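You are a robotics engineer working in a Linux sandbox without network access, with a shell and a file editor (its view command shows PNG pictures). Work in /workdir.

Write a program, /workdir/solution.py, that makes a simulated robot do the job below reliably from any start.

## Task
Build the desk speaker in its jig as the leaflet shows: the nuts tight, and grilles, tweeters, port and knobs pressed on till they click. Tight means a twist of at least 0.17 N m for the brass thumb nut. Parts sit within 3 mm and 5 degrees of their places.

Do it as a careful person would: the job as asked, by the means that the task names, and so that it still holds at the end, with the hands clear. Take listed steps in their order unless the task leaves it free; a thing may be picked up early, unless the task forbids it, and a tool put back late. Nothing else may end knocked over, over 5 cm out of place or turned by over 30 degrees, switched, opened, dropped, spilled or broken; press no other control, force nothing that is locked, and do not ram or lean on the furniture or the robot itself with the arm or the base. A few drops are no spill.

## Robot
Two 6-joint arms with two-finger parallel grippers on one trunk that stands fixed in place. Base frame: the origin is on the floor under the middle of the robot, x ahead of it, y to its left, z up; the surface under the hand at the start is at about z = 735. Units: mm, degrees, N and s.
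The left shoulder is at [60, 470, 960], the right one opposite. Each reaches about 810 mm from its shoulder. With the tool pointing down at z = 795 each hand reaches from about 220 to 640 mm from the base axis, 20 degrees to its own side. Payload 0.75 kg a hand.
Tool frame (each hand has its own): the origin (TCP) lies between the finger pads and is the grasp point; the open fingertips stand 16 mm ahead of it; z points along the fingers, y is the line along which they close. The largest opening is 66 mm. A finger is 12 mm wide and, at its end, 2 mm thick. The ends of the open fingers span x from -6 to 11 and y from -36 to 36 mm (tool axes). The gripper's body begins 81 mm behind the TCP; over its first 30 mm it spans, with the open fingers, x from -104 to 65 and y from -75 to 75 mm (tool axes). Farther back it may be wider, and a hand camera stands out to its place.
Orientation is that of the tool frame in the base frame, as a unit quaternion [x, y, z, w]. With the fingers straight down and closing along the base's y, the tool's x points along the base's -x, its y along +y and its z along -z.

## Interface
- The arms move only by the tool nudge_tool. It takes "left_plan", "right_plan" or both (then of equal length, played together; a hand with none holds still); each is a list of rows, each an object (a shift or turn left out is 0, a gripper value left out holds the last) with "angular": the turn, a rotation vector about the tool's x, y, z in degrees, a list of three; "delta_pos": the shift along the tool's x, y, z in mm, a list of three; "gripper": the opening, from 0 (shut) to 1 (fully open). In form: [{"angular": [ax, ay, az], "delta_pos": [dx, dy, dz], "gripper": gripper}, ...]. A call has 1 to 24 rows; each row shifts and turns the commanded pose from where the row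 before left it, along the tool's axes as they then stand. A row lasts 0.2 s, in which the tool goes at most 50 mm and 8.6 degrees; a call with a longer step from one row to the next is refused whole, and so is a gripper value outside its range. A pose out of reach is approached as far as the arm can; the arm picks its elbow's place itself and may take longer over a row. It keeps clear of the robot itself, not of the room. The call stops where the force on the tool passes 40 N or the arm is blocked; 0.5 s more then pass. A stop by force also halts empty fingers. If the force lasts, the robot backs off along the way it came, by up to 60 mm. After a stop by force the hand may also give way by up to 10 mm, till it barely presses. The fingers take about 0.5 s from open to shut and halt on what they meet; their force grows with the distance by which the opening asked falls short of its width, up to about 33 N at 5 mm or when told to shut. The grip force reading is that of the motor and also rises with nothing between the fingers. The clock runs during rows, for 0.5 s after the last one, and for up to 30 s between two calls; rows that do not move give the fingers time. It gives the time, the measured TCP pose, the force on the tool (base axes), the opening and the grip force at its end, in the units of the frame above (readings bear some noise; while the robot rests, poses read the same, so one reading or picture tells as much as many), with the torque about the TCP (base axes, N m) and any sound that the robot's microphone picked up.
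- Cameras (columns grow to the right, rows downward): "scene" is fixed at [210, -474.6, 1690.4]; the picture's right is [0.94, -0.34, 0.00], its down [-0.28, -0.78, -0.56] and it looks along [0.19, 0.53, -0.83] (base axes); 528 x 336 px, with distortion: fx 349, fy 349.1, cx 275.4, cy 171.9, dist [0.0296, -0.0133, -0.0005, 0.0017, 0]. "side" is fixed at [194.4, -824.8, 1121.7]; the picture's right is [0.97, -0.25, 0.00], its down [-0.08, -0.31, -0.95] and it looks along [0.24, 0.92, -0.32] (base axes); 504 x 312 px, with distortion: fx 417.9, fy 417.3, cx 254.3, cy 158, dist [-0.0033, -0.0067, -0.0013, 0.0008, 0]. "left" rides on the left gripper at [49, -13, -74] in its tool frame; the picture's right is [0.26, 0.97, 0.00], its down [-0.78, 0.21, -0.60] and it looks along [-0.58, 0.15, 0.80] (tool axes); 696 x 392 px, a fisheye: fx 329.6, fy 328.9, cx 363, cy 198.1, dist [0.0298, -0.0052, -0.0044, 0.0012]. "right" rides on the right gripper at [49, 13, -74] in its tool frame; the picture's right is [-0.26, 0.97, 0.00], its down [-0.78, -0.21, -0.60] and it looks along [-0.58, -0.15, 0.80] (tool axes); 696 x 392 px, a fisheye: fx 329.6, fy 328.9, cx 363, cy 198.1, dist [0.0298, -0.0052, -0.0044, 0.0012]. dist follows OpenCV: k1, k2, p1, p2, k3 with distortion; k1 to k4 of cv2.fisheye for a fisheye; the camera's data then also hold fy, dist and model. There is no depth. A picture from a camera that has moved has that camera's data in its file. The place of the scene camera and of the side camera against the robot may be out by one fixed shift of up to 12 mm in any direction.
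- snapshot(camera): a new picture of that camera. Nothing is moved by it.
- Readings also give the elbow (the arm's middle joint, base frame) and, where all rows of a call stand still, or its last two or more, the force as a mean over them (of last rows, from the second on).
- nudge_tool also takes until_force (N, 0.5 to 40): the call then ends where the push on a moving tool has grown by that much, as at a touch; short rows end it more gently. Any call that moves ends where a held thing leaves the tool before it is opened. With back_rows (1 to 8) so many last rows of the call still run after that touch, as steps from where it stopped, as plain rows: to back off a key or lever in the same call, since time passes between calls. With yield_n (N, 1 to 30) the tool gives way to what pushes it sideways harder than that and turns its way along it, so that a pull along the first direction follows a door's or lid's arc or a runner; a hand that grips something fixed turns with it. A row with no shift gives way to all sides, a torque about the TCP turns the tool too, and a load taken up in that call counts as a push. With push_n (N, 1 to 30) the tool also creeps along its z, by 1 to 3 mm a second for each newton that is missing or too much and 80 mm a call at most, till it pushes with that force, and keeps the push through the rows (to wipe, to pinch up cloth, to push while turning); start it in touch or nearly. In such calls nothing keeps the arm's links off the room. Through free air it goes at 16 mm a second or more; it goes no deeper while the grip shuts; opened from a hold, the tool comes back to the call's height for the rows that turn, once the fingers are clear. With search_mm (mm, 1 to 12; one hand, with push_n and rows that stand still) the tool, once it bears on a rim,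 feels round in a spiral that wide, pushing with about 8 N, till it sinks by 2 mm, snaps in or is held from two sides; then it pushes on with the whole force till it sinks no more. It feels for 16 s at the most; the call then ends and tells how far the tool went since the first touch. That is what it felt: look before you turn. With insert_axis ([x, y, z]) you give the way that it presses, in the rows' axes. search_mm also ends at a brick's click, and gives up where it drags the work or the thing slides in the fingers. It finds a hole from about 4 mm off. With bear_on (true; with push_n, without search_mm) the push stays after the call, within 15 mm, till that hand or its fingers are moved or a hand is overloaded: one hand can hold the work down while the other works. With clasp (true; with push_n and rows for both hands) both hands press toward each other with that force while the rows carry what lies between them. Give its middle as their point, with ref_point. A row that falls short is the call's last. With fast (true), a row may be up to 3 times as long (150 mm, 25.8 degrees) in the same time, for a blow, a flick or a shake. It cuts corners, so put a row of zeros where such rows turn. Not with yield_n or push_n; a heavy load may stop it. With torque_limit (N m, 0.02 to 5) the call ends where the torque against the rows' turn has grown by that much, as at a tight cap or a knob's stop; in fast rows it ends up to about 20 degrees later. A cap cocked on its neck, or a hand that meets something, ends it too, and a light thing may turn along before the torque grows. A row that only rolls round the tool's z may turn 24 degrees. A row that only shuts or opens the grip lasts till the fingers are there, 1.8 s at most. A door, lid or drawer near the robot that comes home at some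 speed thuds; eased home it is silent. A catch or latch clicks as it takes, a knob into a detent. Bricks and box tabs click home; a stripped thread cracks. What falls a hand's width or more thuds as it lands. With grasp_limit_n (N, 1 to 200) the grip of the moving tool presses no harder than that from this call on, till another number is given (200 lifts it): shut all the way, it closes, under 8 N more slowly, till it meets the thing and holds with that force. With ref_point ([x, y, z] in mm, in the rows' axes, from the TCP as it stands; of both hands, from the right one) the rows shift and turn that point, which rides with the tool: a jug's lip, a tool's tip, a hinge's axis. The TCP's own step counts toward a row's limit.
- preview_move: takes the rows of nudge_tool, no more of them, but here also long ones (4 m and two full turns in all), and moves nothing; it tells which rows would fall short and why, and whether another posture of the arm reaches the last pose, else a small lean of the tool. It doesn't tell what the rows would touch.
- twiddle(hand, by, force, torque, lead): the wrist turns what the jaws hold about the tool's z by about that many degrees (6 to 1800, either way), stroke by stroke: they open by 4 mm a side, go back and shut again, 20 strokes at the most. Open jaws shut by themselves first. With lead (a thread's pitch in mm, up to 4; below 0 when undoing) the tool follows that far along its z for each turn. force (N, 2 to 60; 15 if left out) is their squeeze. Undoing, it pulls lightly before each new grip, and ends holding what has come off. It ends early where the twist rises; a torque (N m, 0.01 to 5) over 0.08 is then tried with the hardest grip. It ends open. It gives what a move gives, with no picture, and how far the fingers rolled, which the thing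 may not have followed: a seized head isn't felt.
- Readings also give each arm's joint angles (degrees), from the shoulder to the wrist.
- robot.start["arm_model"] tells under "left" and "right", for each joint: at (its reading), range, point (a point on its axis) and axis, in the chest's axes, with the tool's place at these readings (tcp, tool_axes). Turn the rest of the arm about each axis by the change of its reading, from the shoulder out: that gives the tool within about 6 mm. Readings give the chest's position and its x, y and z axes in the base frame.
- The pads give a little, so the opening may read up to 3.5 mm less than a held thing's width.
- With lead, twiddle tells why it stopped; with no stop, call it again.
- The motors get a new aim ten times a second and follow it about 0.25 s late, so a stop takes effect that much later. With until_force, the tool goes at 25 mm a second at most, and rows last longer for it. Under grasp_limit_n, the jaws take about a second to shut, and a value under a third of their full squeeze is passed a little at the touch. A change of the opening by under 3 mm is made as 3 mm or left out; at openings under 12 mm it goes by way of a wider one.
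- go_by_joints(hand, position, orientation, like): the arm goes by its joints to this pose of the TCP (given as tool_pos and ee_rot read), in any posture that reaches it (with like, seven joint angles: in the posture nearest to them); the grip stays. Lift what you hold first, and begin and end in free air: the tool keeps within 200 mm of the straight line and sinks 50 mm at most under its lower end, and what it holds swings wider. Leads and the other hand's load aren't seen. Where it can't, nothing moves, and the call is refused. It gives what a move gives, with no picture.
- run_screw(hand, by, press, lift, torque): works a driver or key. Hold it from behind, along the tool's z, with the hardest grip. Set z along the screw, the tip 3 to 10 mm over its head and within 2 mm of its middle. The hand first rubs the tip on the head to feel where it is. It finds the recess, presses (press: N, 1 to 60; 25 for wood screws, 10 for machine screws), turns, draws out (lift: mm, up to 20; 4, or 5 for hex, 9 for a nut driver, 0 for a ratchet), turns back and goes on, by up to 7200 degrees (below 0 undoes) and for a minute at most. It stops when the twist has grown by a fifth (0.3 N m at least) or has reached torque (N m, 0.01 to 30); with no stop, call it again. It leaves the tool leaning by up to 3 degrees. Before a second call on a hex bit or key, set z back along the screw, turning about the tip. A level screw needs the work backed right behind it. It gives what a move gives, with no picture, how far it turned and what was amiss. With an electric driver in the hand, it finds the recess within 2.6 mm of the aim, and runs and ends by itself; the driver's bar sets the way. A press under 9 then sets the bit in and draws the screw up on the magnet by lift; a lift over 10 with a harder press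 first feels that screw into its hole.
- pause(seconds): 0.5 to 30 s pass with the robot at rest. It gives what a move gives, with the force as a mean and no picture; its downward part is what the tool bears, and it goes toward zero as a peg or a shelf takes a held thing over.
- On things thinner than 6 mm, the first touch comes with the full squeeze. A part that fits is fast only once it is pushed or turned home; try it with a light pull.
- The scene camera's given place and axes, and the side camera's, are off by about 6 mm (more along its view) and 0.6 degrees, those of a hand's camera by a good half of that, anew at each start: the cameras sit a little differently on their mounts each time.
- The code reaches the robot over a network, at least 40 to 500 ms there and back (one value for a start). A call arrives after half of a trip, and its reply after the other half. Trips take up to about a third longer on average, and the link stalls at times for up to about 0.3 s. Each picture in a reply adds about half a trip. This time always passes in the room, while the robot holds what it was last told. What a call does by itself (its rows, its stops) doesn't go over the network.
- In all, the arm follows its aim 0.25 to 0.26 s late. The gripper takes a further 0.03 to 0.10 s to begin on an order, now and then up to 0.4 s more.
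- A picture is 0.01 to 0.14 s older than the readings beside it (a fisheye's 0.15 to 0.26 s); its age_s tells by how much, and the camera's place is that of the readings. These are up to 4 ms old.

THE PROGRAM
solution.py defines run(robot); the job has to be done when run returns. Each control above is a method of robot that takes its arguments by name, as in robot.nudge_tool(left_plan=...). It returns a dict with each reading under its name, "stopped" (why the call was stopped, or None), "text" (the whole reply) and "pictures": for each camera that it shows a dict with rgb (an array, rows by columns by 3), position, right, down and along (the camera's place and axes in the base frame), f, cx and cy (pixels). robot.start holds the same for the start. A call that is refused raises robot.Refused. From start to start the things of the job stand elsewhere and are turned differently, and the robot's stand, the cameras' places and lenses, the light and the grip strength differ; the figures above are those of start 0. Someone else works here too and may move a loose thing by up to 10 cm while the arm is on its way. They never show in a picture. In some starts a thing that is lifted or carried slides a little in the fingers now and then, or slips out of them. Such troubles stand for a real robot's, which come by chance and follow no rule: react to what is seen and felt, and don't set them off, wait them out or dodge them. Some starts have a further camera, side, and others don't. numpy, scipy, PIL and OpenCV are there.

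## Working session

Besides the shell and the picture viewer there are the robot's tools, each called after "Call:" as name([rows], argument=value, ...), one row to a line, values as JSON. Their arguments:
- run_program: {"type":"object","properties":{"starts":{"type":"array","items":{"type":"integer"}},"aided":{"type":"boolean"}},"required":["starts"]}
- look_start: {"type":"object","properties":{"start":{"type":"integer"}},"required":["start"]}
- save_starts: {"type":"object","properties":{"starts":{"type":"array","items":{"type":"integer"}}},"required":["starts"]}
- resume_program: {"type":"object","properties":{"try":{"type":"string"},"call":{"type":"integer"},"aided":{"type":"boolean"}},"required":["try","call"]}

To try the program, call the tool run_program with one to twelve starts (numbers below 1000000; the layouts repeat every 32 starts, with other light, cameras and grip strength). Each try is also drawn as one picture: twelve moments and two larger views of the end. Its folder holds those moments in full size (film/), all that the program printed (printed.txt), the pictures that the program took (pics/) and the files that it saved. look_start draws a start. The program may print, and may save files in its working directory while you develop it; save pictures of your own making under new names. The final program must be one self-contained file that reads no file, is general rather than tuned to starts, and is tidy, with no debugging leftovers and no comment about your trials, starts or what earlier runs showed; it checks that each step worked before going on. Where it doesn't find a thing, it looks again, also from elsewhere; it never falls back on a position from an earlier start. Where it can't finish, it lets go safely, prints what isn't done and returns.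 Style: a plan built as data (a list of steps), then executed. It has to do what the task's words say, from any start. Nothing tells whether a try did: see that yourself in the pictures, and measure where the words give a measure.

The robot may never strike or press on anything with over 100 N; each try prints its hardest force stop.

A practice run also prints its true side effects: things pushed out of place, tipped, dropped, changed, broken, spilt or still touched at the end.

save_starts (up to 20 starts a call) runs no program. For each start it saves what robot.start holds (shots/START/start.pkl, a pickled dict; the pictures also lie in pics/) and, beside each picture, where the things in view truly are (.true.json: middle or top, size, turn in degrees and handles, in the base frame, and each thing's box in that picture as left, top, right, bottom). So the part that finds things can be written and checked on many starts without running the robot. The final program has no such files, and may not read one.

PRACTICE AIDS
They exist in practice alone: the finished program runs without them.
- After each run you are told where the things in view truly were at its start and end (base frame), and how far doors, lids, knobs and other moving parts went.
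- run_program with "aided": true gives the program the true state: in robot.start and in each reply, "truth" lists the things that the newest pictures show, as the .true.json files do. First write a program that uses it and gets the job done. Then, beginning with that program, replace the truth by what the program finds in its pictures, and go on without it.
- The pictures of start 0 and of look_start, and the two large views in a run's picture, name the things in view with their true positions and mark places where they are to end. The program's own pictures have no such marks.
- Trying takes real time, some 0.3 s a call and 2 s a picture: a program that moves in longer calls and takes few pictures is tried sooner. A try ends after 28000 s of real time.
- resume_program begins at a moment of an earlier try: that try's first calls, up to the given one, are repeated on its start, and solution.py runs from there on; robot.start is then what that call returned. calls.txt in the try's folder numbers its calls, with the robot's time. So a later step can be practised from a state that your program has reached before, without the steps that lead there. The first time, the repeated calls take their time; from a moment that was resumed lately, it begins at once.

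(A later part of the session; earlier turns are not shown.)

```bash
cd /workdir/tmp; sed -n 70,140p devtail.py; cat build.py; grep -n "FREE_STROKE\|FIRST_TURN\|SCRUB_FORCE\|\.settle(\|grasp_limit_n" ../src/*.py; sed -n 1,206p ../src/i_plan.py
```

```text
def _drop_test(builder):
    arms, bench = builder.arms, builder.bench
    rng = np.random.default_rng(int(sum(arms.robot.start["left_tool_pos"])))
    kinds = [NUT, DRIVER, GRILLE, PORT, TWEETER, KNOB]
    for kind in [kinds[i] for i in rng.permutation(6)]:
        try:
            options = []
            for part in bench.loose(kind):
                planner = Planner(bench, part)
                taking, places = planner.taking(planner.holds, part.T), [T for T in planner.free_places() if T[0, 3] > TRUNK_FRONT + 85][:5]
                for hold in shortlist(taking):
                    for T, yaw, pitch in product(places, range(-90, 91, 30), (70, 55, 40)):
                        U = pose(T[:3, 3] + 75 * UP, pointing(yaw, pitch))
                        options.append((taking[hold][0] + posture_cost(hold.side, U, *planner.limits[hold.side]) + 0.1 * abs(pitch - hold.pitch - 65)
                                        + planner.relief.penalty(apply(U, hand_points(hold.side, 66))), part, hold, taking[hold][1], U, pitch))
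            cost, part, hold, turn, U, pitch = min(options, key=lambda o: o[0])
            trace("DROP", kind.name, cost, hold.side, hold.pitch, pitch, U[:3, 3])
            builder.pick(part, Leg(0, hold, None, turn, pose()))
            builder.travel(hold.side, U, part)
            arms.unload(hold.side)
            arms.play(Motion(arms, hold.side).grip(66).rest(8))
            part = builder.recover(part, kind)
            for _ in range(4):
                if part.kind is kind: break
                try: builder.attempt(*builder.choose(Step(kind, (0, 0, 0)), [part]))
                except Trouble as trouble: trace("TROUBLE", kind.name, trouble)
                part = builder.recover(part, kind)
            trace("RESULT", part.kind.name, part.T[:3, 3])
        except (Trouble, ValueError) as trouble:
            trace("FAILED", kind.name, trouble)
            with suppress(Trouble): builder.put_down()


def _run(robot):
    builder = Builder(robot)
    builder.survey()
    if _STATE.get("drop"): return _drop_test(builder)
    try: builder.prepare(_FULL)
    except Trouble as trouble:
        print(trouble); trace("FAILED prepare", trouble)
        with suppress(Trouble): builder.put_down()
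    for step in PLAN:
        try:
            builder.fit(step)
        except Trouble as trouble:
            print(trouble); trace("FAILED", step.kind.name, trouble)
            with suppress(Trouble): builder.put_down()
    builder.withdraw()


def run(robot):
    global PLAN
    key = tuple(round(v) for v in robot.start["left_tool_pos"])
    near = [k for k in _STEPS if np.abs(np.subtract(k, key)).max() < 3] or [k for k in _STEPS if k == (0, 0, 0)]
    if near:
        PLAN = [PLAN[i] for i in _STEPS[near[0]][0]]
        for name in _STEPS[near[0]][1]: globals()['_variant_' + name]()
    began = _time.time()
    try: _run(_Proxy(robot))
    except Exception: print(_traceback.format_exc()[-900:])
    finally:
        print("robot %.0f s, real %.0f s, %d calls" % (_STATE["time"], _time.time() - began, _STATE["calls"]))
        _pickle.dump(_LOG, open("log.pkl", "wb"))
"""build.py [final] [start:steps ...]"""
import sys,glob,pickle,re,ast
src=''.join(open(f).read() for f in sorted(glob.glob('/workdir/src/[a-z]_*.py')))
if sys.argv[1:2]==['final']:
    lines=src.split('\n'); drop=set()
    for n in ast.walk(ast.parse(src)):
        if isinstance(n,ast.Expr) and isinstance(n.value,ast.Call) and getattr(n.value.func,'id','').startswith('trace'): drop|=set(range(n.lineno-1,n.end_lineno))
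    src='\n'.join(l for i,l in enumerate(lines) if i not in drop)
else:
    steps={}
    for a in sys.argv[1:]:
        s,l,*v=a.split(':'); st=pickle.load(open(f'/workdir/shots/{s}/start.pkl','rb')) if s!='x' else {'left_tool_pos':(0,0,0)}
        steps[tuple(round(v) for v in st['left_tool_pos'])]=([int(i) for i in l.split(',') if i] if l!='all' else list(range(20)),v)
    src+=open('/workdir/tmp/devtail.py').read()+f'\n\n_STEPS = {steps}\n'
compile(src,'solution.py','exec'); open('/workdir/solution.py','w').write(src)
../src/k_hand.py:8:SCRUB_FORCE, SCRUB_DRAG = 2.6, 2.0
../src/k_hand.py:75:        arms.play(Motion(arms, side).grip(0), grasp_limit_n=kind.squeeze)
../src/k_hand.py:134:        self.arms.play(Motion(self.arms, side).to(lifted(target, caught) @ self.hold.G, -SCRUB_FORCE * UP, self.foot).rest(2))
../src/k_hand.py:147:                motion.to(T @ turn @ self.hold.G, way * SCRUB_DRAG * out - SCRUB_FORCE * UP, self.foot)
../src/l_work.py:9:FREE_STROKE, MOST_DRIFT, FIRST_TURN_FORCE = 5.0, 2.5, 4.0
../src/l_work.py:89:        self.settle(aimed)
../src/l_work.py:92:            self.settle(shifted(aimed, (host.T @ step.release - aimed)[:3, 3] * (1, 1, 0)))
../src/l_work.py:104:                self.settle(shifted(seat, allowance) @ pose((0, 0, 4.5), lean))
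../src/l_work.py:185:        ran = arms.play(motion.rest(2), grasp_limit_n=squeeze)
../src/l_work.py:201:            self.settle(lifted(target, step.entry + 2.5))
../src/l_work.py:205:            if any(stroke < FREE_STROKE for _, stroke in self.rubbing(target, 0, LANES)) or not arms.anchored[side]:
../src/l_work.py:232:            arms.play(Motion(arms, side).grip(0), grasp_limit_n=squeeze)
../src/l_work.py:272:                axes.append(self.stroke(T, angle, SCRUB_FORCE * (height > 5), FIRM_SQUEEZE if angle else NUT.squeeze))
../src/l_work.py:285:        axis = self.stroke(lifted(seat, self.height_over(target)), 0, FIRST_TURN_FORCE, NUT.squeeze)

# ---------------------------------------------------------------------------------------------
# Choosing how to hold a part, and by which way it gets to its place
# ---------------------------------------------------------------------------------------------

PICK_SLACK, RELEASE_SLACK = 11.0, 6.0
RELAY_COST, HOPELESS = 5.0, 40.0
LONGEST_STROKE, LEFT_TILT = 240, 8
BACKED_OFF = pose((15, 0, -70))
SHOULDER_MOUNT = (174.0, 362.0)  # it reaches so far ahead, from so far aside on
HAND_CORNERS = [(x, s * y, z) for x, y, z in ((76, 30, -85), (34, 75, -81), (-32, 75, -81), (-104, 25, -98)) for s in SIGNS]


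class Slant:
    """A turn of a part about its lowest corner, with a shift that keeps that corner off the walls till it is so deep.

    righting: row by row, the shares of the turn and of the shift, and a swing to the side in degrees."""

    def __init__(self, corner, turn, shift, depth=0.0, righting=()):
        self.corner, self.turn, self.shift = (np.array(vector, float) for vector in (corner, turn, shift))
        self.depth, self.righting = depth, righting

    def pose(self, turn=1.0, shift=1.0, swing=0.0):
        return shifted(turned(pose(), rot_z(swing) @ rot(turn * self.turn), self.corner), shift * self.shift)


SQUARE = Slant((0, 0, 0), (0, 0, 0), (0, 0, 0))


class Step:
    """A part and its seat in the cabinet's axes.

    entry: how far over the seat it may first touch. finish: how it is fixed there.
    release: how it lies in the seat when it is let go. slant: how it is held to get one corner in first.
    hover: where it is held for the first look, from its first touch. stop: another seat to change grip in.
    slack: how far aside of the seat it may show at the end."""

    def __init__(self, kind, seat, entry=0.0, finish="set_down", release=SQUARE, slant=SQUARE, hover=(0, 0, 9),
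                 stop=None, slack=4.5):
        self.kind, self.entry, self.finish, self.slant, self.slack = kind, entry, finish, slant, slack
        self.seat, self.hover = pose(seat) if np.ndim(seat) == 1 else seat, np.array(hover, float)
        self.release = self.seat @ release.pose()
        self.stop = stop and Step(kind, stop, entry, finish, release, slant, hover)

    def approach(self, cabinet):
        return shifted(cabinet @ self.release @ self.slant.pose(), self.entry * UP + self.hover)


class Hold:
    """A hand on a part. G is the tool's pose in the part's axes; stroke is how far it can turn the part in its seat."""

    def __init__(self, side, grip, turn):
        self.side, self.grip, self.pitch, self.stroke = side, grip, turn[1], 0
        self.G = self.planned = grip.tool(*turn)
        self.cost = grip.cost + 0.05 * max(self.pitch, -2 * self.pitch)


class Leg:
    """One carry, to a step's seat. At each end the part counts as turned within its symmetry as the hold needs."""

    def __init__(self, cost, hold=None, step=None, first_turn=None, last_turn=None):
        self.cost, self.hold, self.step, self.first_turn, self.last_turn = cost, hold, step, first_turn, last_turn


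def posture_cost(side, T, longest, lowest):
    """What it counts against a pose that the arm is near its limits there."""
    spare = longest - stretch(side, T)
    x, y, _ = apply(T, HAND_CORNERS).T
    if spare < 2 or np.any((x < SHOULDER_MOUNT[0]) & (np.abs(y) > SHOULDER_MOUNT[1])):
        return np.inf
    _, lift, elbow, roll, bend, spin = joints_of(side, T)
    if lift > lowest or elbow > 165 or abs(roll) > 115 or not 24 < bend < 118 or abs(spin) > 158:
        return np.inf
    return max(0, 16 - spare) / 6 + max(0, lift - lowest + 5) / 3 + max(0, 50 - bend) / 12 + (spin / 110) ** 2


def shortlist(table):
    """The two cheapest holds for each arm and pitch, the cheapest first."""
    holds = []
    for hold in sorted(table, key=lambda hold: table[hold][0]):
        if sum((other.side, other.pitch) == (hold.side, hold.pitch) for other in holds) < 2:
            holds.append(hold)
    return holds


class Planner:
    """Its tables give, for each hold that works at a place, the cost and the part's best turn for it."""

    def __init__(self, bench, part):
        self.bench, self.part, self.kind, self.relief = bench, part, part.kind, bench.relief(part)
        self.limits = {side: (bench.calibration.longest(side), bench.calibration.lowest(side)) for side in SIDES}
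        self.turns = [upright(0, 0, 0, -yaw) for yaw in range(0, 360, self.kind.period)]
        self.holds = [Hold(side, grip, turn) for side in SIDES for grip in self.kind.grips for turn in grip.turns]

    def cost(self, hold, T, approach, slack, bound=np.inf):
        side, grasp = hold.side, T @ hold.G
        cost = posture_cost(side, approach @ hold.G, *self.limits[side]) + hold.cost
        if cost >= bound or any(np.isinf(posture_cost(side, U, *self.limits[side])) for U in (grasp, grasp @ BACKED_OFF)):
            return np.inf
        for failed in self.bench.awkward:
            twist = twist_between(failed, grasp, failed[:3, 3])
            cost += 4 * np.exp(-np.sum(np.square(twist / (60, 60, 60, 20, 20, 20))))
        return cost + self.relief.penalty(apply(grasp, hand_points(side, min(FULL_OPENING, hold.grip.width + slack))))

    def table(self, holds, T, approach, slack):
        table = {}
        for hold in holds:
            for turn in self.turns:
                bound = table.get(hold, (np.inf,))[0]
                cost = self.cost(hold, T @ turn, approach @ turn, slack, bound)
                if cost < bound:
                    table[hold] = cost, turn
        return table

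    def taking(self, holds, T):
        return self.table(holds, T, lifted(T, self.kind.height + 10), PICK_SLACK)

    def hardship(self, T):
        """The cost of the easiest way to take the part from a pose."""
        return min([HOPELESS] + [cost for cost, _ in self.taking(self.holds, T).values()])

    def giving(self, holds, step):
        cabinet = self.bench.cabinet
        if step.finish == "sweep":
            return self.sweeping(holds, [cabinet @ step.along(run, 0) for run in np.linspace(0, step.length, 20)])
        if step.finish == "screw_on":
            return self.turning(holds, cabinet @ step.release, step.approach(cabinet))
        table = self.table(holds, cabinet @ step.release, step.approach(cabinet), RELEASE_SLACK)
        if step.finish == "bed_down":
            return {hold: (cost + max(0, abs(hold.pitch) - 14), turn) for hold, (cost, turn) in table.items()}
        return table

    def sweeping(self, holds, poses):
        """A sweep costs as much as its worst pose."""
        table = self.table(holds, poses[0], lifted(poses[0], RIM), 0)
        return {hold: (max([cost] + [self.cost(hold, T, T, 0) for T in poses]), turn) for hold, (cost, turn) in table.items()}

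    def turning(self, holds, T, approach):
        """For a nut, the best turn is the one from which the hand can go on clockwise the farthest."""
        table = {}
        for hold in holds:
            costs = [self.cost(hold, T @ turn, approach @ turn, PICK_SLACK) for turn in self.turns] * 2
            spins = [joints_of(hold.side, T @ turn @ hold.G)[5] for turn in self.turns] * 2
            for first, turn in enumerate(self.turns):
                for last in range(first + 1, first + LONGEST_STROKE // self.kind.period + 1):
                    if abs(spins[last] - spins[last - 1]) > 60:
                        break
                    stroke = (last - first) * self.kind.period
                    cost = max(costs[first:last + 1]) + 500 / stroke
                    if cost < table.get(hold, (np.inf,))[0]:
                        table[hold], hold.stroke = (cost, turn), stroke
        return table

    def free_places(self):
        """Free places on the table between the arms."""
        angle = np.linspace(0, 2 * np.pi, 24, False)
        disc = np.vstack([r * np.c_[np.cos(angle), np.sin(angle), 0 * angle] for r in np.linspace(0, self.kind.radius, 5)])
        places = []
        for aside, back in product(sorted(range(-200, 201, 20), key=abs), (190, 165, 140, 115)):
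            T = upright(self.bench.cabinet[0, 3] - back, aside, TABLE)
            if all(distance(T, U) > 30 for U in places) and self.relief.depths(apply(T, disc))[-1] < 0:
                places.append(T)
        return places

    def stops(self, step):
        """Where the part may be put down for a while: a free seat, or a free place on the table."""
        cabinet = self.bench.cabinet
        seats = [stop for stop in [step.stop]
                 if stop and all(distance(part.T, cabinet @ stop.seat) > 20 for part in self.bench.parts)]
        places = self.free_places()[:12] if self.kind.foot == TABLE else []
        return seats + [Step(self.kind, inv(cabinet) @ T @ upright(0, 0, 0, yaw), hover=(0, 0, 14))
                        for T in places for yaw in range(0, self.kind.period, 30)]

    def righting(self):
        """The carry to a free place that turns a toppled part the farthest toward its feet. It falls the rest of the way."""
        kind, taking, best = self.kind, self.taking(self.holds, self.part.T), Leg(np.inf)
        places = [T @ upright(0, 0, 0, yaw) for T in self.free_places()[::2] if T[0, 3] > TRUNK_FRONT + 75
                  for yaw in range(0, 360, 30)]
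        wanted = min(kind.tilt - LEFT_TILT, TOPPLED_PITCHES[-1] - TOPPLED_PITCHES[0])
        for hold in shortlist(taking):
            room = {1: TOPPLED_PITCHES[-1] - hold.pitch, -1: hold.pitch - TOPPLED_PITCHES[0], 0: 0}[round(hold.G[1, 1])]
            raised = kind.shape.resting(kind.tilt - min(wanted, room)) @ inv(kind.shape.P)
            so_far = taking[hold][0] + 0.4 * max(0, wanted - room)
            for T in places:
                cost = so_far + self.cost(hold, T @ raised, lifted(T @ raised, 14), RELEASE_SLACK, best.cost - so_far)
                if cost < best.cost:
                    step = Step(kind, inv(self.bench.cabinet) @ T @ raised, finish="tip_down", hover=(0, 0, 14))
                    best = Leg(cost, hold, step, taking[hold][1], pose())
        return best

    def first_leg(self, step):
        """The first carry of the best way to a step's seat, straight or by a stop where the grip is changed."""
        if self.kind.tilt:
            return self.righting()
        taking, giving = self.taking(self.holds, self.part.T), self.giving(self.holds, step)
        best = min((Leg(taking[hold][0] + giving[hold][0], hold, step, taking[hold][1], giving[hold][1])
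                    for hold in taking if hold in giving), key=lambda leg: leg.cost, default=Leg(np.inf))
        first, second = shortlist(taking), shortlist(giving)
        if first and second and best.cost > taking[first[0]][0] + giving[second[0]][0] + RELAY_COST:
            for stop in self.stops(step):
                again = self.taking(second, self.bench.cabinet @ stop.seat)
                onward = RELAY_COST + min((again[hold][0] + giving[hold][0] for hold in again), default=np.inf)
                for hold, (cost, turn) in self.giving(first, stop).items():
                    if taking[hold][0] + cost + onward < best.cost:
                        best = Leg(taking[hold][0] + cost + onward, hold, stop, taking[hold][1], turn)
        return best if best.cost < np.inf else Leg(np.inf)
```

```bash
cd /workdir/src; wc -l *; cat g_arms*
```

```text
   107 a_base.py
   198 b_shape.py
   165 c_view.py
   225 d_models.py
   166 e_kin.py
   115 f_find.py
   266 g_arms.py
   232 h_bench.py
   206 i_plan.py
   101 i_sweep.py
   251 j_move.py
   238 k_hand.py
   402 l_work.py
    44 m_run.py
  2716 total

# ---------------------------------------------------------------------------------------------
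# Moving the soft arms
# ---------------------------------------------------------------------------------------------

JOINT_STIFFNESS = np.array([0.75, 4.6, 4.0, 0.18, 0.7, 0.18])  # N m a degree
TRAVEL, GENTLE, CREEP = 32.0, 12.0, 3.5  # millimetres a row
TURN_SPEED = 6.5  # degrees a row
MOST_ROLL, LEAST_BEND, MOST_SPIN = 125.0, 22.0, 165.0  # of the wrist's three joints
MOST_ROWS = 24
NO_FORCE = np.zeros(3)


class Trouble(Exception):
    """Something did not go as planned."""


class Lost(Trouble):
    """A part is not where it was thought to be."""


def joint_lag(side, q, heading):
    """How far each joint's command has to lead it while it moves in its heading."""
    weight = weight_torques(side, q)
    sag = np.array([0, -0.14, 0, 0, 0, 0]) - weight * (0, 0.126, 0.125, 0.3, 0.2, 0)
    return sag + heading * np.array([0.15, 0.18 + 0.083 * weight[1], 0.36, 0.15, 0.17, 0.14])


def lead_for(side, q, force, point):
    """How far each joint's command has to lead it for a point of the hand to press with that force."""
    J = jacobian(side, q, apply(chain(side, q)[2], point))
    return np.degrees(J[:3].T @ force) / 1000 / JOINT_STIFFNESS


def yaw_and_tilt(T):
    R = T[:3, :3] @ FINGERS_DOWN
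    return yaw_of(R), rotvec(rot_z(-yaw_of(R)) @ R)


def within_reach(side, T, longest):
    """The pose, drawn level toward the shoulder till the arm reaches it."""
    w = wrist_of(T) - SHOULDER[side]
    excess = np.hypot(w[0], w[1]) - np.sqrt(max(longest ** 2 - w[2] ** 2, 1))
    return shifted(T, -max(excess, 0) * unit(w * (1, 1, 0)))


def strain(side, path):
    """By how many degrees a path takes the wrist nearer to its limits than it is at the ends."""
    roll, bend, spin = np.array([joints_of(side, path(s))[3:] for s in np.linspace(0, 1, 17)]).T
    excess = np.array([np.abs(roll) - MOST_ROLL, LEAST_BEND - bend, np.abs(np.unwrap(spin, period=360)) - MOST_SPIN])
    return np.maximum(excess.max(1) - np.maximum(excess[:, [0, -1]].max(1), 0), 0).sum() + 360 * (excess[2, -1] > 20)


def straight(side, A, B, longest):
    """The path from A to B. The hand turns the way round that its wrist allows, if need be pointing down meanwhile."""
    (yaw_a, tilt_a), (yaw_b, tilt_b) = yaw_and_tilt(A), yaw_and_tilt(B)

    def path(turn, righting):
        def at(s):
            tilt = (tilt_a + s * (tilt_b - tilt_a)) * (1 - righting * np.sin(np.pi * s))
            R = rot_z(yaw_a + s * turn) @ rot(tilt) @ FINGERS_DOWN
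            return within_reach(side, pose(A[:3, 3] + s * (B[:3, 3] - A[:3, 3]), R), longest)
        return at

    short = wrap(yaw_b - yaw_a)
    paths = [path(turn, righting) for turn in (short, short - np.copysign(360, short)) for righting in (0, 0.5, 1)]
    return paths[0] if strain(side, paths[0]) < 1 else min(paths, key=lambda at: round(strain(side, at)))


def paced(path, speed, turn_speed=TURN_SPEED):
    """Poses along a path, one for each row, in runs that start and end softly."""
    marks = np.linspace(0, 1, 21)
    poses = [path(s) for s in marks]
    steps = [twist_between(A, B, A[:3, 3]) for A, B in zip(poses, poses[1:])]
    effort = np.cumsum([0] + [max(np.linalg.norm(step[:3]) / speed, np.linalg.norm(step[3:]) / turn_speed, 1e-6)
                              for step in steps])
    runs = int(np.ceil(effort[-1] / 18))
    count = int(np.ceil(effort[-1] / runs + 1.6))
    ramp = np.minimum(np.arange(count), np.arange(count)[::-1]) + 1
    share = np.cumsum(np.minimum(ramp / 3, 1))
    return [[path(s) for s in np.interp((run + share / share[-1]) / runs * effort[-1], effort, marks)]
            for run in range(runs)]


class Motion:
    """The rows of one hand's move. Each joint's command leads it by its friction, its sag and the force to be borne."""

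    def __init__(self, arms, side, fast=False):
        self.arms, self.side, self.fast, self.rows = arms, side, fast, []
        self.aim, self.reached, self.heading = arms.aim[side], arms.joints(side), np.zeros(6)

    def to(self, T, force=NO_FORCE, point=TIP):
        """Takes the tool to a true pose, where a point of the hand presses with a force."""
        side, (weight, middle) = self.side, self.arms.load[self.side]
        q = self.arms.calibration.joints(side, T)
        push = lead_for(side, q, force, point)
        moving = np.abs(q - self.reached) > 0.025
        self.heading = np.where(moving, np.sign(q - self.reached), np.where(np.abs(push) > 0.4, np.sign(push), self.heading))
        self.reached = np.where(moving, q, self.reached)
        goal = chain(side, q + joint_lag(side, q, self.heading) + lead_for(side, q, weight * UP, middle) + push)[2]
        step = twist_between(self.aim, goal, self.aim[:3, 3])
        count = int(max(np.linalg.norm(step[:3]) / 49, np.linalg.norm(step[3:]) / 8.5) / (3 if self.fast else 1)) + 1
        for left in range(count, 0, -1):
            step = inv(self.aim) @ goal
            shift, turn = np.round(step[:3, 3] / left, 1), np.round(rotvec(step[:3, :3]) / left, 2)
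            self.rows.append({"delta_pos": shift.tolist(), "angular": turn.tolist()})
            self.aim = self.aim @ pose(shift, rot(turn))
        return self

    def through(self, poses, force=NO_FORCE, point=TIP):
        for T in poses:
            self.to(T, force, point)
        return self

    def grip(self, opening, wait=True):
        """Sets the opening, in a row of its own or along with the first one."""
        if wait:
            self.rows.append({})
        self.rows[-1 if wait else 0]["gripper"] = float(np.clip(opening / FULL_OPENING, 0, 1))
        return self

    def rest(self, count):
        self.rows += [{} for _ in range(count)]
        return self


class Arms:
    """Keeps the arms' readings and commands, and takes the hands to true poses."""

    def __init__(self, robot):
        self.robot, self.reply = robot, robot.start
        self.calibration = Calibration()
        self.given = {side: inv(self.reading(side)) @ picture_pose(robot.start["pictures"][side]) for side in SIDES}
        self.aim = {side: self.reading(side) for side in SIDES}
        self.anchored = dict.fromkeys(SIDES, False)
        self.load = dict.fromkeys(SIDES, (0.0, TIP))
        self.gripped = dict.fromkeys(SIDES)
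        self.snaps = 0

    def reading(self, side):
        return pose(self.reply[side + "_tool_pos"], Rotation.from_quat(self.reply[side + "_ee_rot"]).as_matrix())

    def joints(self, side):
        return blended_joints(side, self.reply[side + "_joint angles"], self.reading(side))

    def tool(self, side):
        return self.calibration.tool(side, self.joints(side))

    def width(self, side):
        return float(self.reply[side + "_width"])

    def twist(self, side):
        """The clockwise torque about the upright that the last joint is bearing."""
        along = self.reading(side)[:3, 2]
        return float(np.dot(self.reply[side + "_torque"], along) / along[2])

    def call(self, control, **arguments):
        try:
            self.reply = getattr(self.robot, control)(**arguments)
        except self.robot.Refused as refusal:
            raise Trouble(f"{control} was refused: {refusal}") from refusal
        self.snaps += "snap" in self.reply["text"] or "click" in self.reply["text"]

    def anchor(self, side, anew=False):
        """Puts the command at a known pose after a stop has moved it. The hand has to be in free air."""
        if self.anchored[side] and self.joints(side)[4] > 0 and not anew:
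            return
        q = joints_of(side, self.reading(side))
        T = chain(side, q + joint_lag(side, q, np.zeros(6)))[2]
        position, orientation = T[:3, 3].round(1), Rotation.from_matrix(T[:3, :3]).as_quat().round(3)
        with suppress(Trouble):
            self.call("go_by_joints", hand=side, position=position.tolist(), orientation=orientation.tolist(),
                      like=np.insert(q * JOINT_SIGNS[side], 2, 0).round(1).tolist())
            self.aim[side], self.anchored[side] = pose(position, Rotation.from_quat(orientation).as_matrix()), True

    def play(self, *motions, **options):
        """Runs the hands' motions together. Tells whether all rows ran."""
        length = max(len(motion.rows) for motion in motions)
        if any(motion.fast for motion in motions):
            options["fast"] = True
        for motion in motions:
            self.aim[motion.side] = motion.rest(length - len(motion.rows)).aim
        for first in range(0, length, MOST_ROWS):
            self.call("nudge_tool", **options, **{
                motion.side + "_plan": motion.rows[first:first + MOST_ROWS] for motion in motions})
            stopped = self.reply["stopped"] or "out of reach" in self.reply["text"]
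            for side in (motion.side for motion in motions):
                if stopped:
                    self.aim[side], self.anchored[side] = self.reading(side), False
                if self.gripped[side] and (self.width(side) < 0.6 * self.gripped[side]
                                           or "left the tool" in self.reply["text"]):
                    self.unload(side)
                    raise Lost("it slipped out of the fingers")
            if stopped:
                return False
        return True

    def unload(self, side):
        self.load[side], self.gripped[side] = (0.0, TIP), None

    def path(self, side, A, B):
        return straight(side, A, B, self.calibration.longest(side))

    def follow(self, side, path, speed, opening=None, rest=0, force=NO_FORCE, point=TIP):
        runs = paced(path, speed)
        for run in runs:
            motion = Motion(self, side).through(run, force, point).rest(rest if run is runs[-1] else 0)
            if not self.play(motion if opening is None else motion.grip(opening, wait=False)):
                return False
        return True

    def go(self, side, T, speed=TRAVEL, **options):
        """Moves a hand straight to a true pose. Tells whether nothing stopped it."""
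        return self.follow(side, self.path(side, self.tool(side), T), speed, **options)

    def go_both(self, goals, rest=0):
        self.play(*[Motion(self, side).through(sum(paced(self.path(side, self.tool(side), goal), TRAVEL), [])).rest(rest)
                    for side, goal in goals.items()])

    def rise(self, side, height, speed=GENTLE, **options):
        return self.go(side, lifted(self.tool(side), height), speed, **options)

    def press(self, side, forces, point, slide=np.zeros(3)):
        """Bears down at a point of the hand, harder by stages till something snaps. Tells whether it did.

        slide: how far the hand is moved along during a stage."""
        snaps, last = self.snaps, 2.0
        for force in forces:
            here, motion = self.tool(side), Motion(self, side)
            for share in np.linspace(0, 1, int((force - last) / 2.5 + np.linalg.norm(slide) / 2) + 2)[1:]:
                motion.to(shifted(here, share * slide), -(last + share * (force - last)) * UP, point)
            ran, last = self.play(motion.rest(2)), force
            trace("press", force, twist_between(here, self.tool(side), apply(here, point)), self.reply[side + "_force"])
            if self.snaps > snaps or not ran:
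                break
        if ran:
            here, motion = self.tool(side), Motion(self, side)
            for force in np.linspace(last, 0, int(last / 5) + 2)[1:]:
                motion.to(here, -force * UP, point)
            self.play(motion.rest(1))
        return self.snaps > snaps

    def snapshot(self, side):
        """A picture of a hand's camera. The hand has to be at rest."""
        try:
            return self.robot.snapshot(camera=side)["pictures"][side]
        except self.robot.Refused as refusal:
            raise Trouble(f"no picture: {refusal}") from refusal

    def look(self, side, picture=None):
        return HandView(self.calibration, side, picture or self.snapshot(side), self.given[side], self.width(side))


class HandView(View):
    """A picture with the joint readings that it was taken at, and with the fingers masked."""

    def __init__(self, calibration, side, picture, given, width):
        self.side, self.q = side, joints_of(side, picture_pose(picture) @ inv(given))
        super().__init__(picture, calibration.camera(side, self.q))
        self.tool = calibration.tool(side, self.q)
        for corners in finger_pieces(width):
            self.hide(apply(self.tool, corners))
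        self.gains = white_balance(self)

    def recalibrate(self, calibration):
        self.T, self.tool = calibration.camera(self.side, self.q), calibration.tool(self.side, self.q)
```

```bash
cd /workdir/src; cat k_hand*
```

```text
# ---------------------------------------------------------------------------------------------
# Taking a part, and feeling it into its seat
# ---------------------------------------------------------------------------------------------

CAUGHT = 2.4  # a part that stays this far above where it was sent has caught on something
SCRUB_FORCE, SCRUB_DRAG = 2.6, 2.0
WALL_FORCE = 0.35
LONGEST_DESCENT = 24.0  # of the open fingers, before it is checked that nothing is in their way
PRESSED_IN = 1.8  # by this much the readings take a hand to be too low after it has pressed
MOST_PIVOT = 10.0  # of a round part between the fingers
LANES = (0, 1.5, 0, -1.5, -3, -1, 1, 3, 1, -2)


class Handler(Scout):
    @property
    def held(self):
        """The pose of the held part."""
        return self.arms.tool(self.hold.side) @ inv(self.hold.G)

    @property
    def foot(self):
        """The middle of the held part's underside, in tool axes."""
        return inv(self.hold.G)[:3, 3]

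    @property
    def missed(self):
        """Whether the fingers have shut on nothing."""
        return self.arms.width(self.hold.side) < 0.6 * self.hold.grip.width

    @property
    def tipped(self):
        """Whether a round part has turned between the fingers, or shows so much deeper in them as it then does."""
        hold = self.hold
        return angle_between(hold.G, hold.planned) > MOST_PIVOT or (inv(hold.planned) - inv(hold.G))[2, 3] > 6

    def height_over(self, T):
        return (self.held - T)[2, 3]

    def felt(self, target):
        """The target, shifted level to under the held part."""
        return shifted(target, (self.held - target)[:3, 3] * (1, 1, 0))

    def carry(self, T, speed, rest=2):
        """Takes the held part to a pose. Tells whether nothing stopped it."""
        return self.arms.go(self.hold.side, T @ self.hold.G, speed, rest=rest)

    def settle(self, T):
        """Brings the held part over a pose more closely than one move does."""
        aim = T
        for _ in range(4):
            ran = self.carry(aim, CREEP)
            miss = (T - self.held)[:3, 3] * (1, 1, 0)
            trace("settle", twist_between(T, self.held, T[:3, 3]))
            if not ran or np.linalg.norm(miss) < 0.6:
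                return
            aim = shifted(aim, 0.4 * miss)

    def grasp(self, part, hold, goal):
        """Brings the open fingers down to a pose and shuts them on the part. Tells whether they hold it."""
        arms, kind, side, width = self.arms, part.kind, hold.side, hold.grip.width
        clear = (arms.tool(side) - goal)[2, 3]
        for height in np.linspace(clear, 0, int(clear / LONGEST_DESCENT) + 2)[1:]:
            arms.go(side, lifted(goal, height), 2 * CREEP, rest=2)
            miss = (inv(lifted(goal, height)) @ arms.tool(side))[:3, 3]
            trace("down", miss)
            if miss[2] < (-6 if height else -4):
                arms.rise(side, clear - height + 7)
                return False
        if kind.round and np.linalg.norm(miss[::2]) > 2.5:
            arms.go(side, goal @ pose(-0.4 * miss * (1, 0, 1)), CREEP, rest=2)
            miss = (inv(goal) @ arms.tool(side))[:3, 3]
            trace("down again", miss)
        arms.play(Motion(arms, side).grip(0), grasp_limit_n=kind.squeeze)
        trace("shut", arms.width(side), arms.reply[side + "_grip_force"], (inv(goal) @ arms.tool(side))[:3, 3])
        if not 0.6 * width < arms.width(side) < width + 3:
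            self.open_and_rise(side, max(width, arms.width(side)) + RELEASE_SLACK, clear + 7)
            return False
        self.hold, hold.G = hold, hold.G @ pose(miss * (1, 0, 1))
        arms.load[side], arms.gripped[side] = (kind.weight, apply(inv(hold.G), kind.middle)), arms.width(side)
        return True

    def pick(self, part, leg):
        arms, hold, kind, side = self.arms, leg.hold, part.kind, leg.hold.side
        part.T, arms.anchored[side] = part.T @ leg.first_turn, False
        self.bench.awkward.append(part.T @ hold.G)
        found = self.sight(self.look_over(part, hold), part, 30, 6.0)
        if found:
            self.close_in(side, lifted(part.T @ hold.G, kind.height - hold.grip.point[2] + 8), hold.grip.width + PICK_SLACK)
            found = not (kind.round or kind.tilt) or self.sight(arms.look(side), part, 10, 2.0)
        if not (found and self.grasp(part, hold, part.T @ hold.G)):
            raise Lost("the fingers did not get hold of it" if found else "it is not where it was")
        self.bench.awkward.pop()
        hold.G, hold.planned = leg.last_turn @ hold.G, leg.last_turn @ hold.planned
        arms.rise(side, 25)

    def open_and_rise(self, side, opening, height):
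        """Eases off whatever the hand bears, opens it and lifts it clear."""
        arms = self.arms
        arms.unload(side)
        here = arms.tool(side)
        motion = Motion(arms, side).to(here).rest(1).grip(opening)
        arms.play(motion.through(sum(paced(arms.path(side, here, lifted(here, height)), GENTLE), [])))

    def let_go(self, part):
        hold, part.T, self.hold = self.hold, self.held, None
        top = max(part.T[2, 3] + part.kind.height, self.bench.relief(part).top_under(part.T[:3, 3]))
        self.open_and_rise(hold.side, hold.grip.width + RELEASE_SLACK,
                           top + 10 - apply(self.arms.tool(hold.side), TIP)[2])

    def feed(self, target, floor, free=()):
        """Lowers the held part by steps to a height over a pose, with long ones through the free heights.

        Tells whether it got there without catching."""
        while True:
            height = self.height_over(target)
            stride = min(14, height - free[0]) if free and free[0] + 4.5 < height < free[1] else 4.5
            height = max(floor, height - stride)
            ran = self.carry(lifted(target, height), max(CREEP, stride / 2))
            trace("feed", height, twist_between(target, self.held, target[:3, 3]))
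            if not ran or self.height_over(target) > height + CAUGHT:
                return False
            if height == floor:
                return True

    def rubbing(self, target, radius, lanes):
        """Rubs the held part about on what it has caught on. Gives lane by lane its sinking and its last stroke's length.

        The arm is stiff only toward its shoulder, so the strokes go that way while their lane drifts aside."""
        side, caught = self.hold.side, self.height_over(target)
        if not self.arms.anchored[side]:
            return
        self.arms.play(Motion(self.arms, side).to(lifted(target, caught) @ self.hold.G, -SCRUB_FORCE * UP, self.foot).rest(2))
        trace("lean", twist_between(target, self.held, target[:3, 3]))
        yield caught - self.height_over(target), np.inf
        out = unit((target[:3, 3] - SHOULDER[side]) * (1, 1, 0))
        aside = np.cross(UP, out)
        lane, bias, last = (self.held - target)[:3, 3] @ aside, 0.0, np.inf
        for count, goal in enumerate(lanes):
            motion = Motion(self.arms, side)
            turn = upright(0, 0, 0, np.degrees(1.2 / radius) * np.sin(2.4 * count) if radius else 0)
            for row in range(9):
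                way = (-1) ** (count + row // 3)
                swing = way * (2 * (row % 3) - 1) / 3 * (1.6 + 0.12 * count)
                T = shifted(target, swing * out + (bias + lane + (goal - lane) * (row + 1) / 9) * aside + caught * UP)
                motion.to(T @ turn @ self.hold.G, way * SCRUB_DRAG * out - SCRUB_FORCE * UP, self.foot)
            if not (self.arms.anchored[side] and self.arms.play(motion)):
                return
            offset = (self.held - target)[:3, 3]
            trace("scrub", goal, offset @ aside, offset @ out, offset[2], twist_between(target, self.held, target[:3, 3])[3:])
            yield caught - offset[2], abs(offset @ out - last)
            lane, bias, last = goal, np.clip(bias + 0.6 * (goal - offset @ aside), -4, 4), offset @ out

    def work_down(self, kind, target, floor, enough, free=(), entry=0):
        """Feeds the held part down, rubbing it about where it catches above the height that is enough.

        Gives the pose that it then is over, or None where it doesn't go on.
        A round part that is past its entry is rubbed only a little, as that tips it."""
        aimed = target
        for _ in range(6):
            if self.feed(target, floor, free) or self.height_over(target) <= enough:
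                return target
            count = 0 if kind is DIVIDER else 4 if kind.round and self.height_over(target) < entry - 2.5 else len(LANES)
            lanes = self.rubbing((aimed + target) / 2, 0 if kind.round else kind.radius, LANES[:count])
            if not any(sinking > 2 for sinking, _ in lanes):
                return self.felt(target) if self.height_over(target) <= enough else None
            target = self.felt(target)
        return None

    def line_up(self, part, step):
        """Brings the held part to just over its first touch. Gives the pose that it is to be let go at, as seen."""
        seen = None
        for _ in range(4):
            view = self.arms.look(self.hold.side)
            shown = self.see_held(view, part)
            if part.kind.round and (shown < 0.2 or self.tipped):
                raise Trouble("it has tipped between the fingers")
            fit = self.see_host(view)
            if fit and (seen is None or fit.count > seen.count / 2):
                seen = fit
            if seen is None:
                raise Trouble("the cabinet does not show")
            ready = lifted(seen.T @ step.release @ step.slant.pose(), step.entry + 6)
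            miss = twist_between(self.held, ready, ready[:3, 3])
            trace("line up", miss)
            if np.linalg.norm(miss[:2]) < 3 and -8 < miss[2] < 2.5 and np.linalg.norm(miss[3:]) < 2.0:
                break
            self.carry(ready, GENTLE, rest=3)
        return seen.T @ step.release

    def dip(self, part, step, target):
        """Puts the part's lowest corner in, brings that up to the walls, and rights the part about it.

        Gives the seat's pose as felt, or None where the corner doesn't go in."""
        slant, depth = step.slant, step.entry - step.slant.depth
        if slant is SQUARE:
            return target
        if self.work_down(part.kind, target @ slant.pose(), depth, depth + CAUGHT) is None:
            return None
        off_wall = unit(target[:3, :3] @ slant.shift)
        aside = np.cross(UP, off_wall)
        target = shifted(target, apply(self.held - target @ slant.pose(), slant.corner) @ aside * aside)
        trace("corner in", twist_between(target @ slant.pose(), self.held, apply(target, slant.corner) + depth * UP))
        poses = [lifted(target @ slant.pose(*shares), depth) @ self.hold.G for shares in slant.righting]
        self.arms.play(Motion(self.arms, self.hold.side).through(poses, -WALL_FORCE * off_wall, self.foot).rest(2))
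        trace("dipped", twist_between(target, self.held, target[:3, 3] + depth * UP))
        return self.felt(target)

    def insert(self, part, step):
        """Works the held part down into its seat, with a new look for each try. Gives the seat's pose as seen."""
        for _ in range(3):
            aimed = self.line_up(part, step)
            target = self.dip(part, step, aimed)
            if target is not None:
                target = self.work_down(part.kind, target, -2.0, min(7.5, 0.58 * step.entry), (8, step.entry - 7),
                                        step.entry)
            if target is not None:
                return aimed
            self.back_out(aimed, step)
        raise Trouble("it does not go in")

    def back_out(self, target, step):
        self.arms.rise(self.hold.side, step.entry + 12 - self.height_over(target), 2 * CREEP, rest=3)
        self.arms.anchor(self.hold.side)

    def square(self, part):
        """Levels a divider in the grip, and feels how far it stands out, by pressing its edge on the cabinet's end wall."""
        hold, side = self.hold, self.hold.side
        hold.G = turned(hold.G, hold.planned[:3, :3] @ hold.G[:3, :3].T, apply(hold.G, PINCH))
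        wall = self.bench.cabinet @ pose((0, MIRROR[side] * END_WALL, RIM))
        self.travel(side, lifted(wall, 18) @ hold.G, part)
        self.feed(wall, -16.0, (6, 30))
        self.arms.press(side, (9,), PINCH, 8 * wall[:3, 0])
        trace("squared", twist_between(wall, self.held, wall[:3, 3]))
        if abs(self.height_over(wall)) < 18:
            hold.G = lifted(hold.G, self.height_over(wall) + PRESSED_IN)
        self.arms.rise(side, 20)
```

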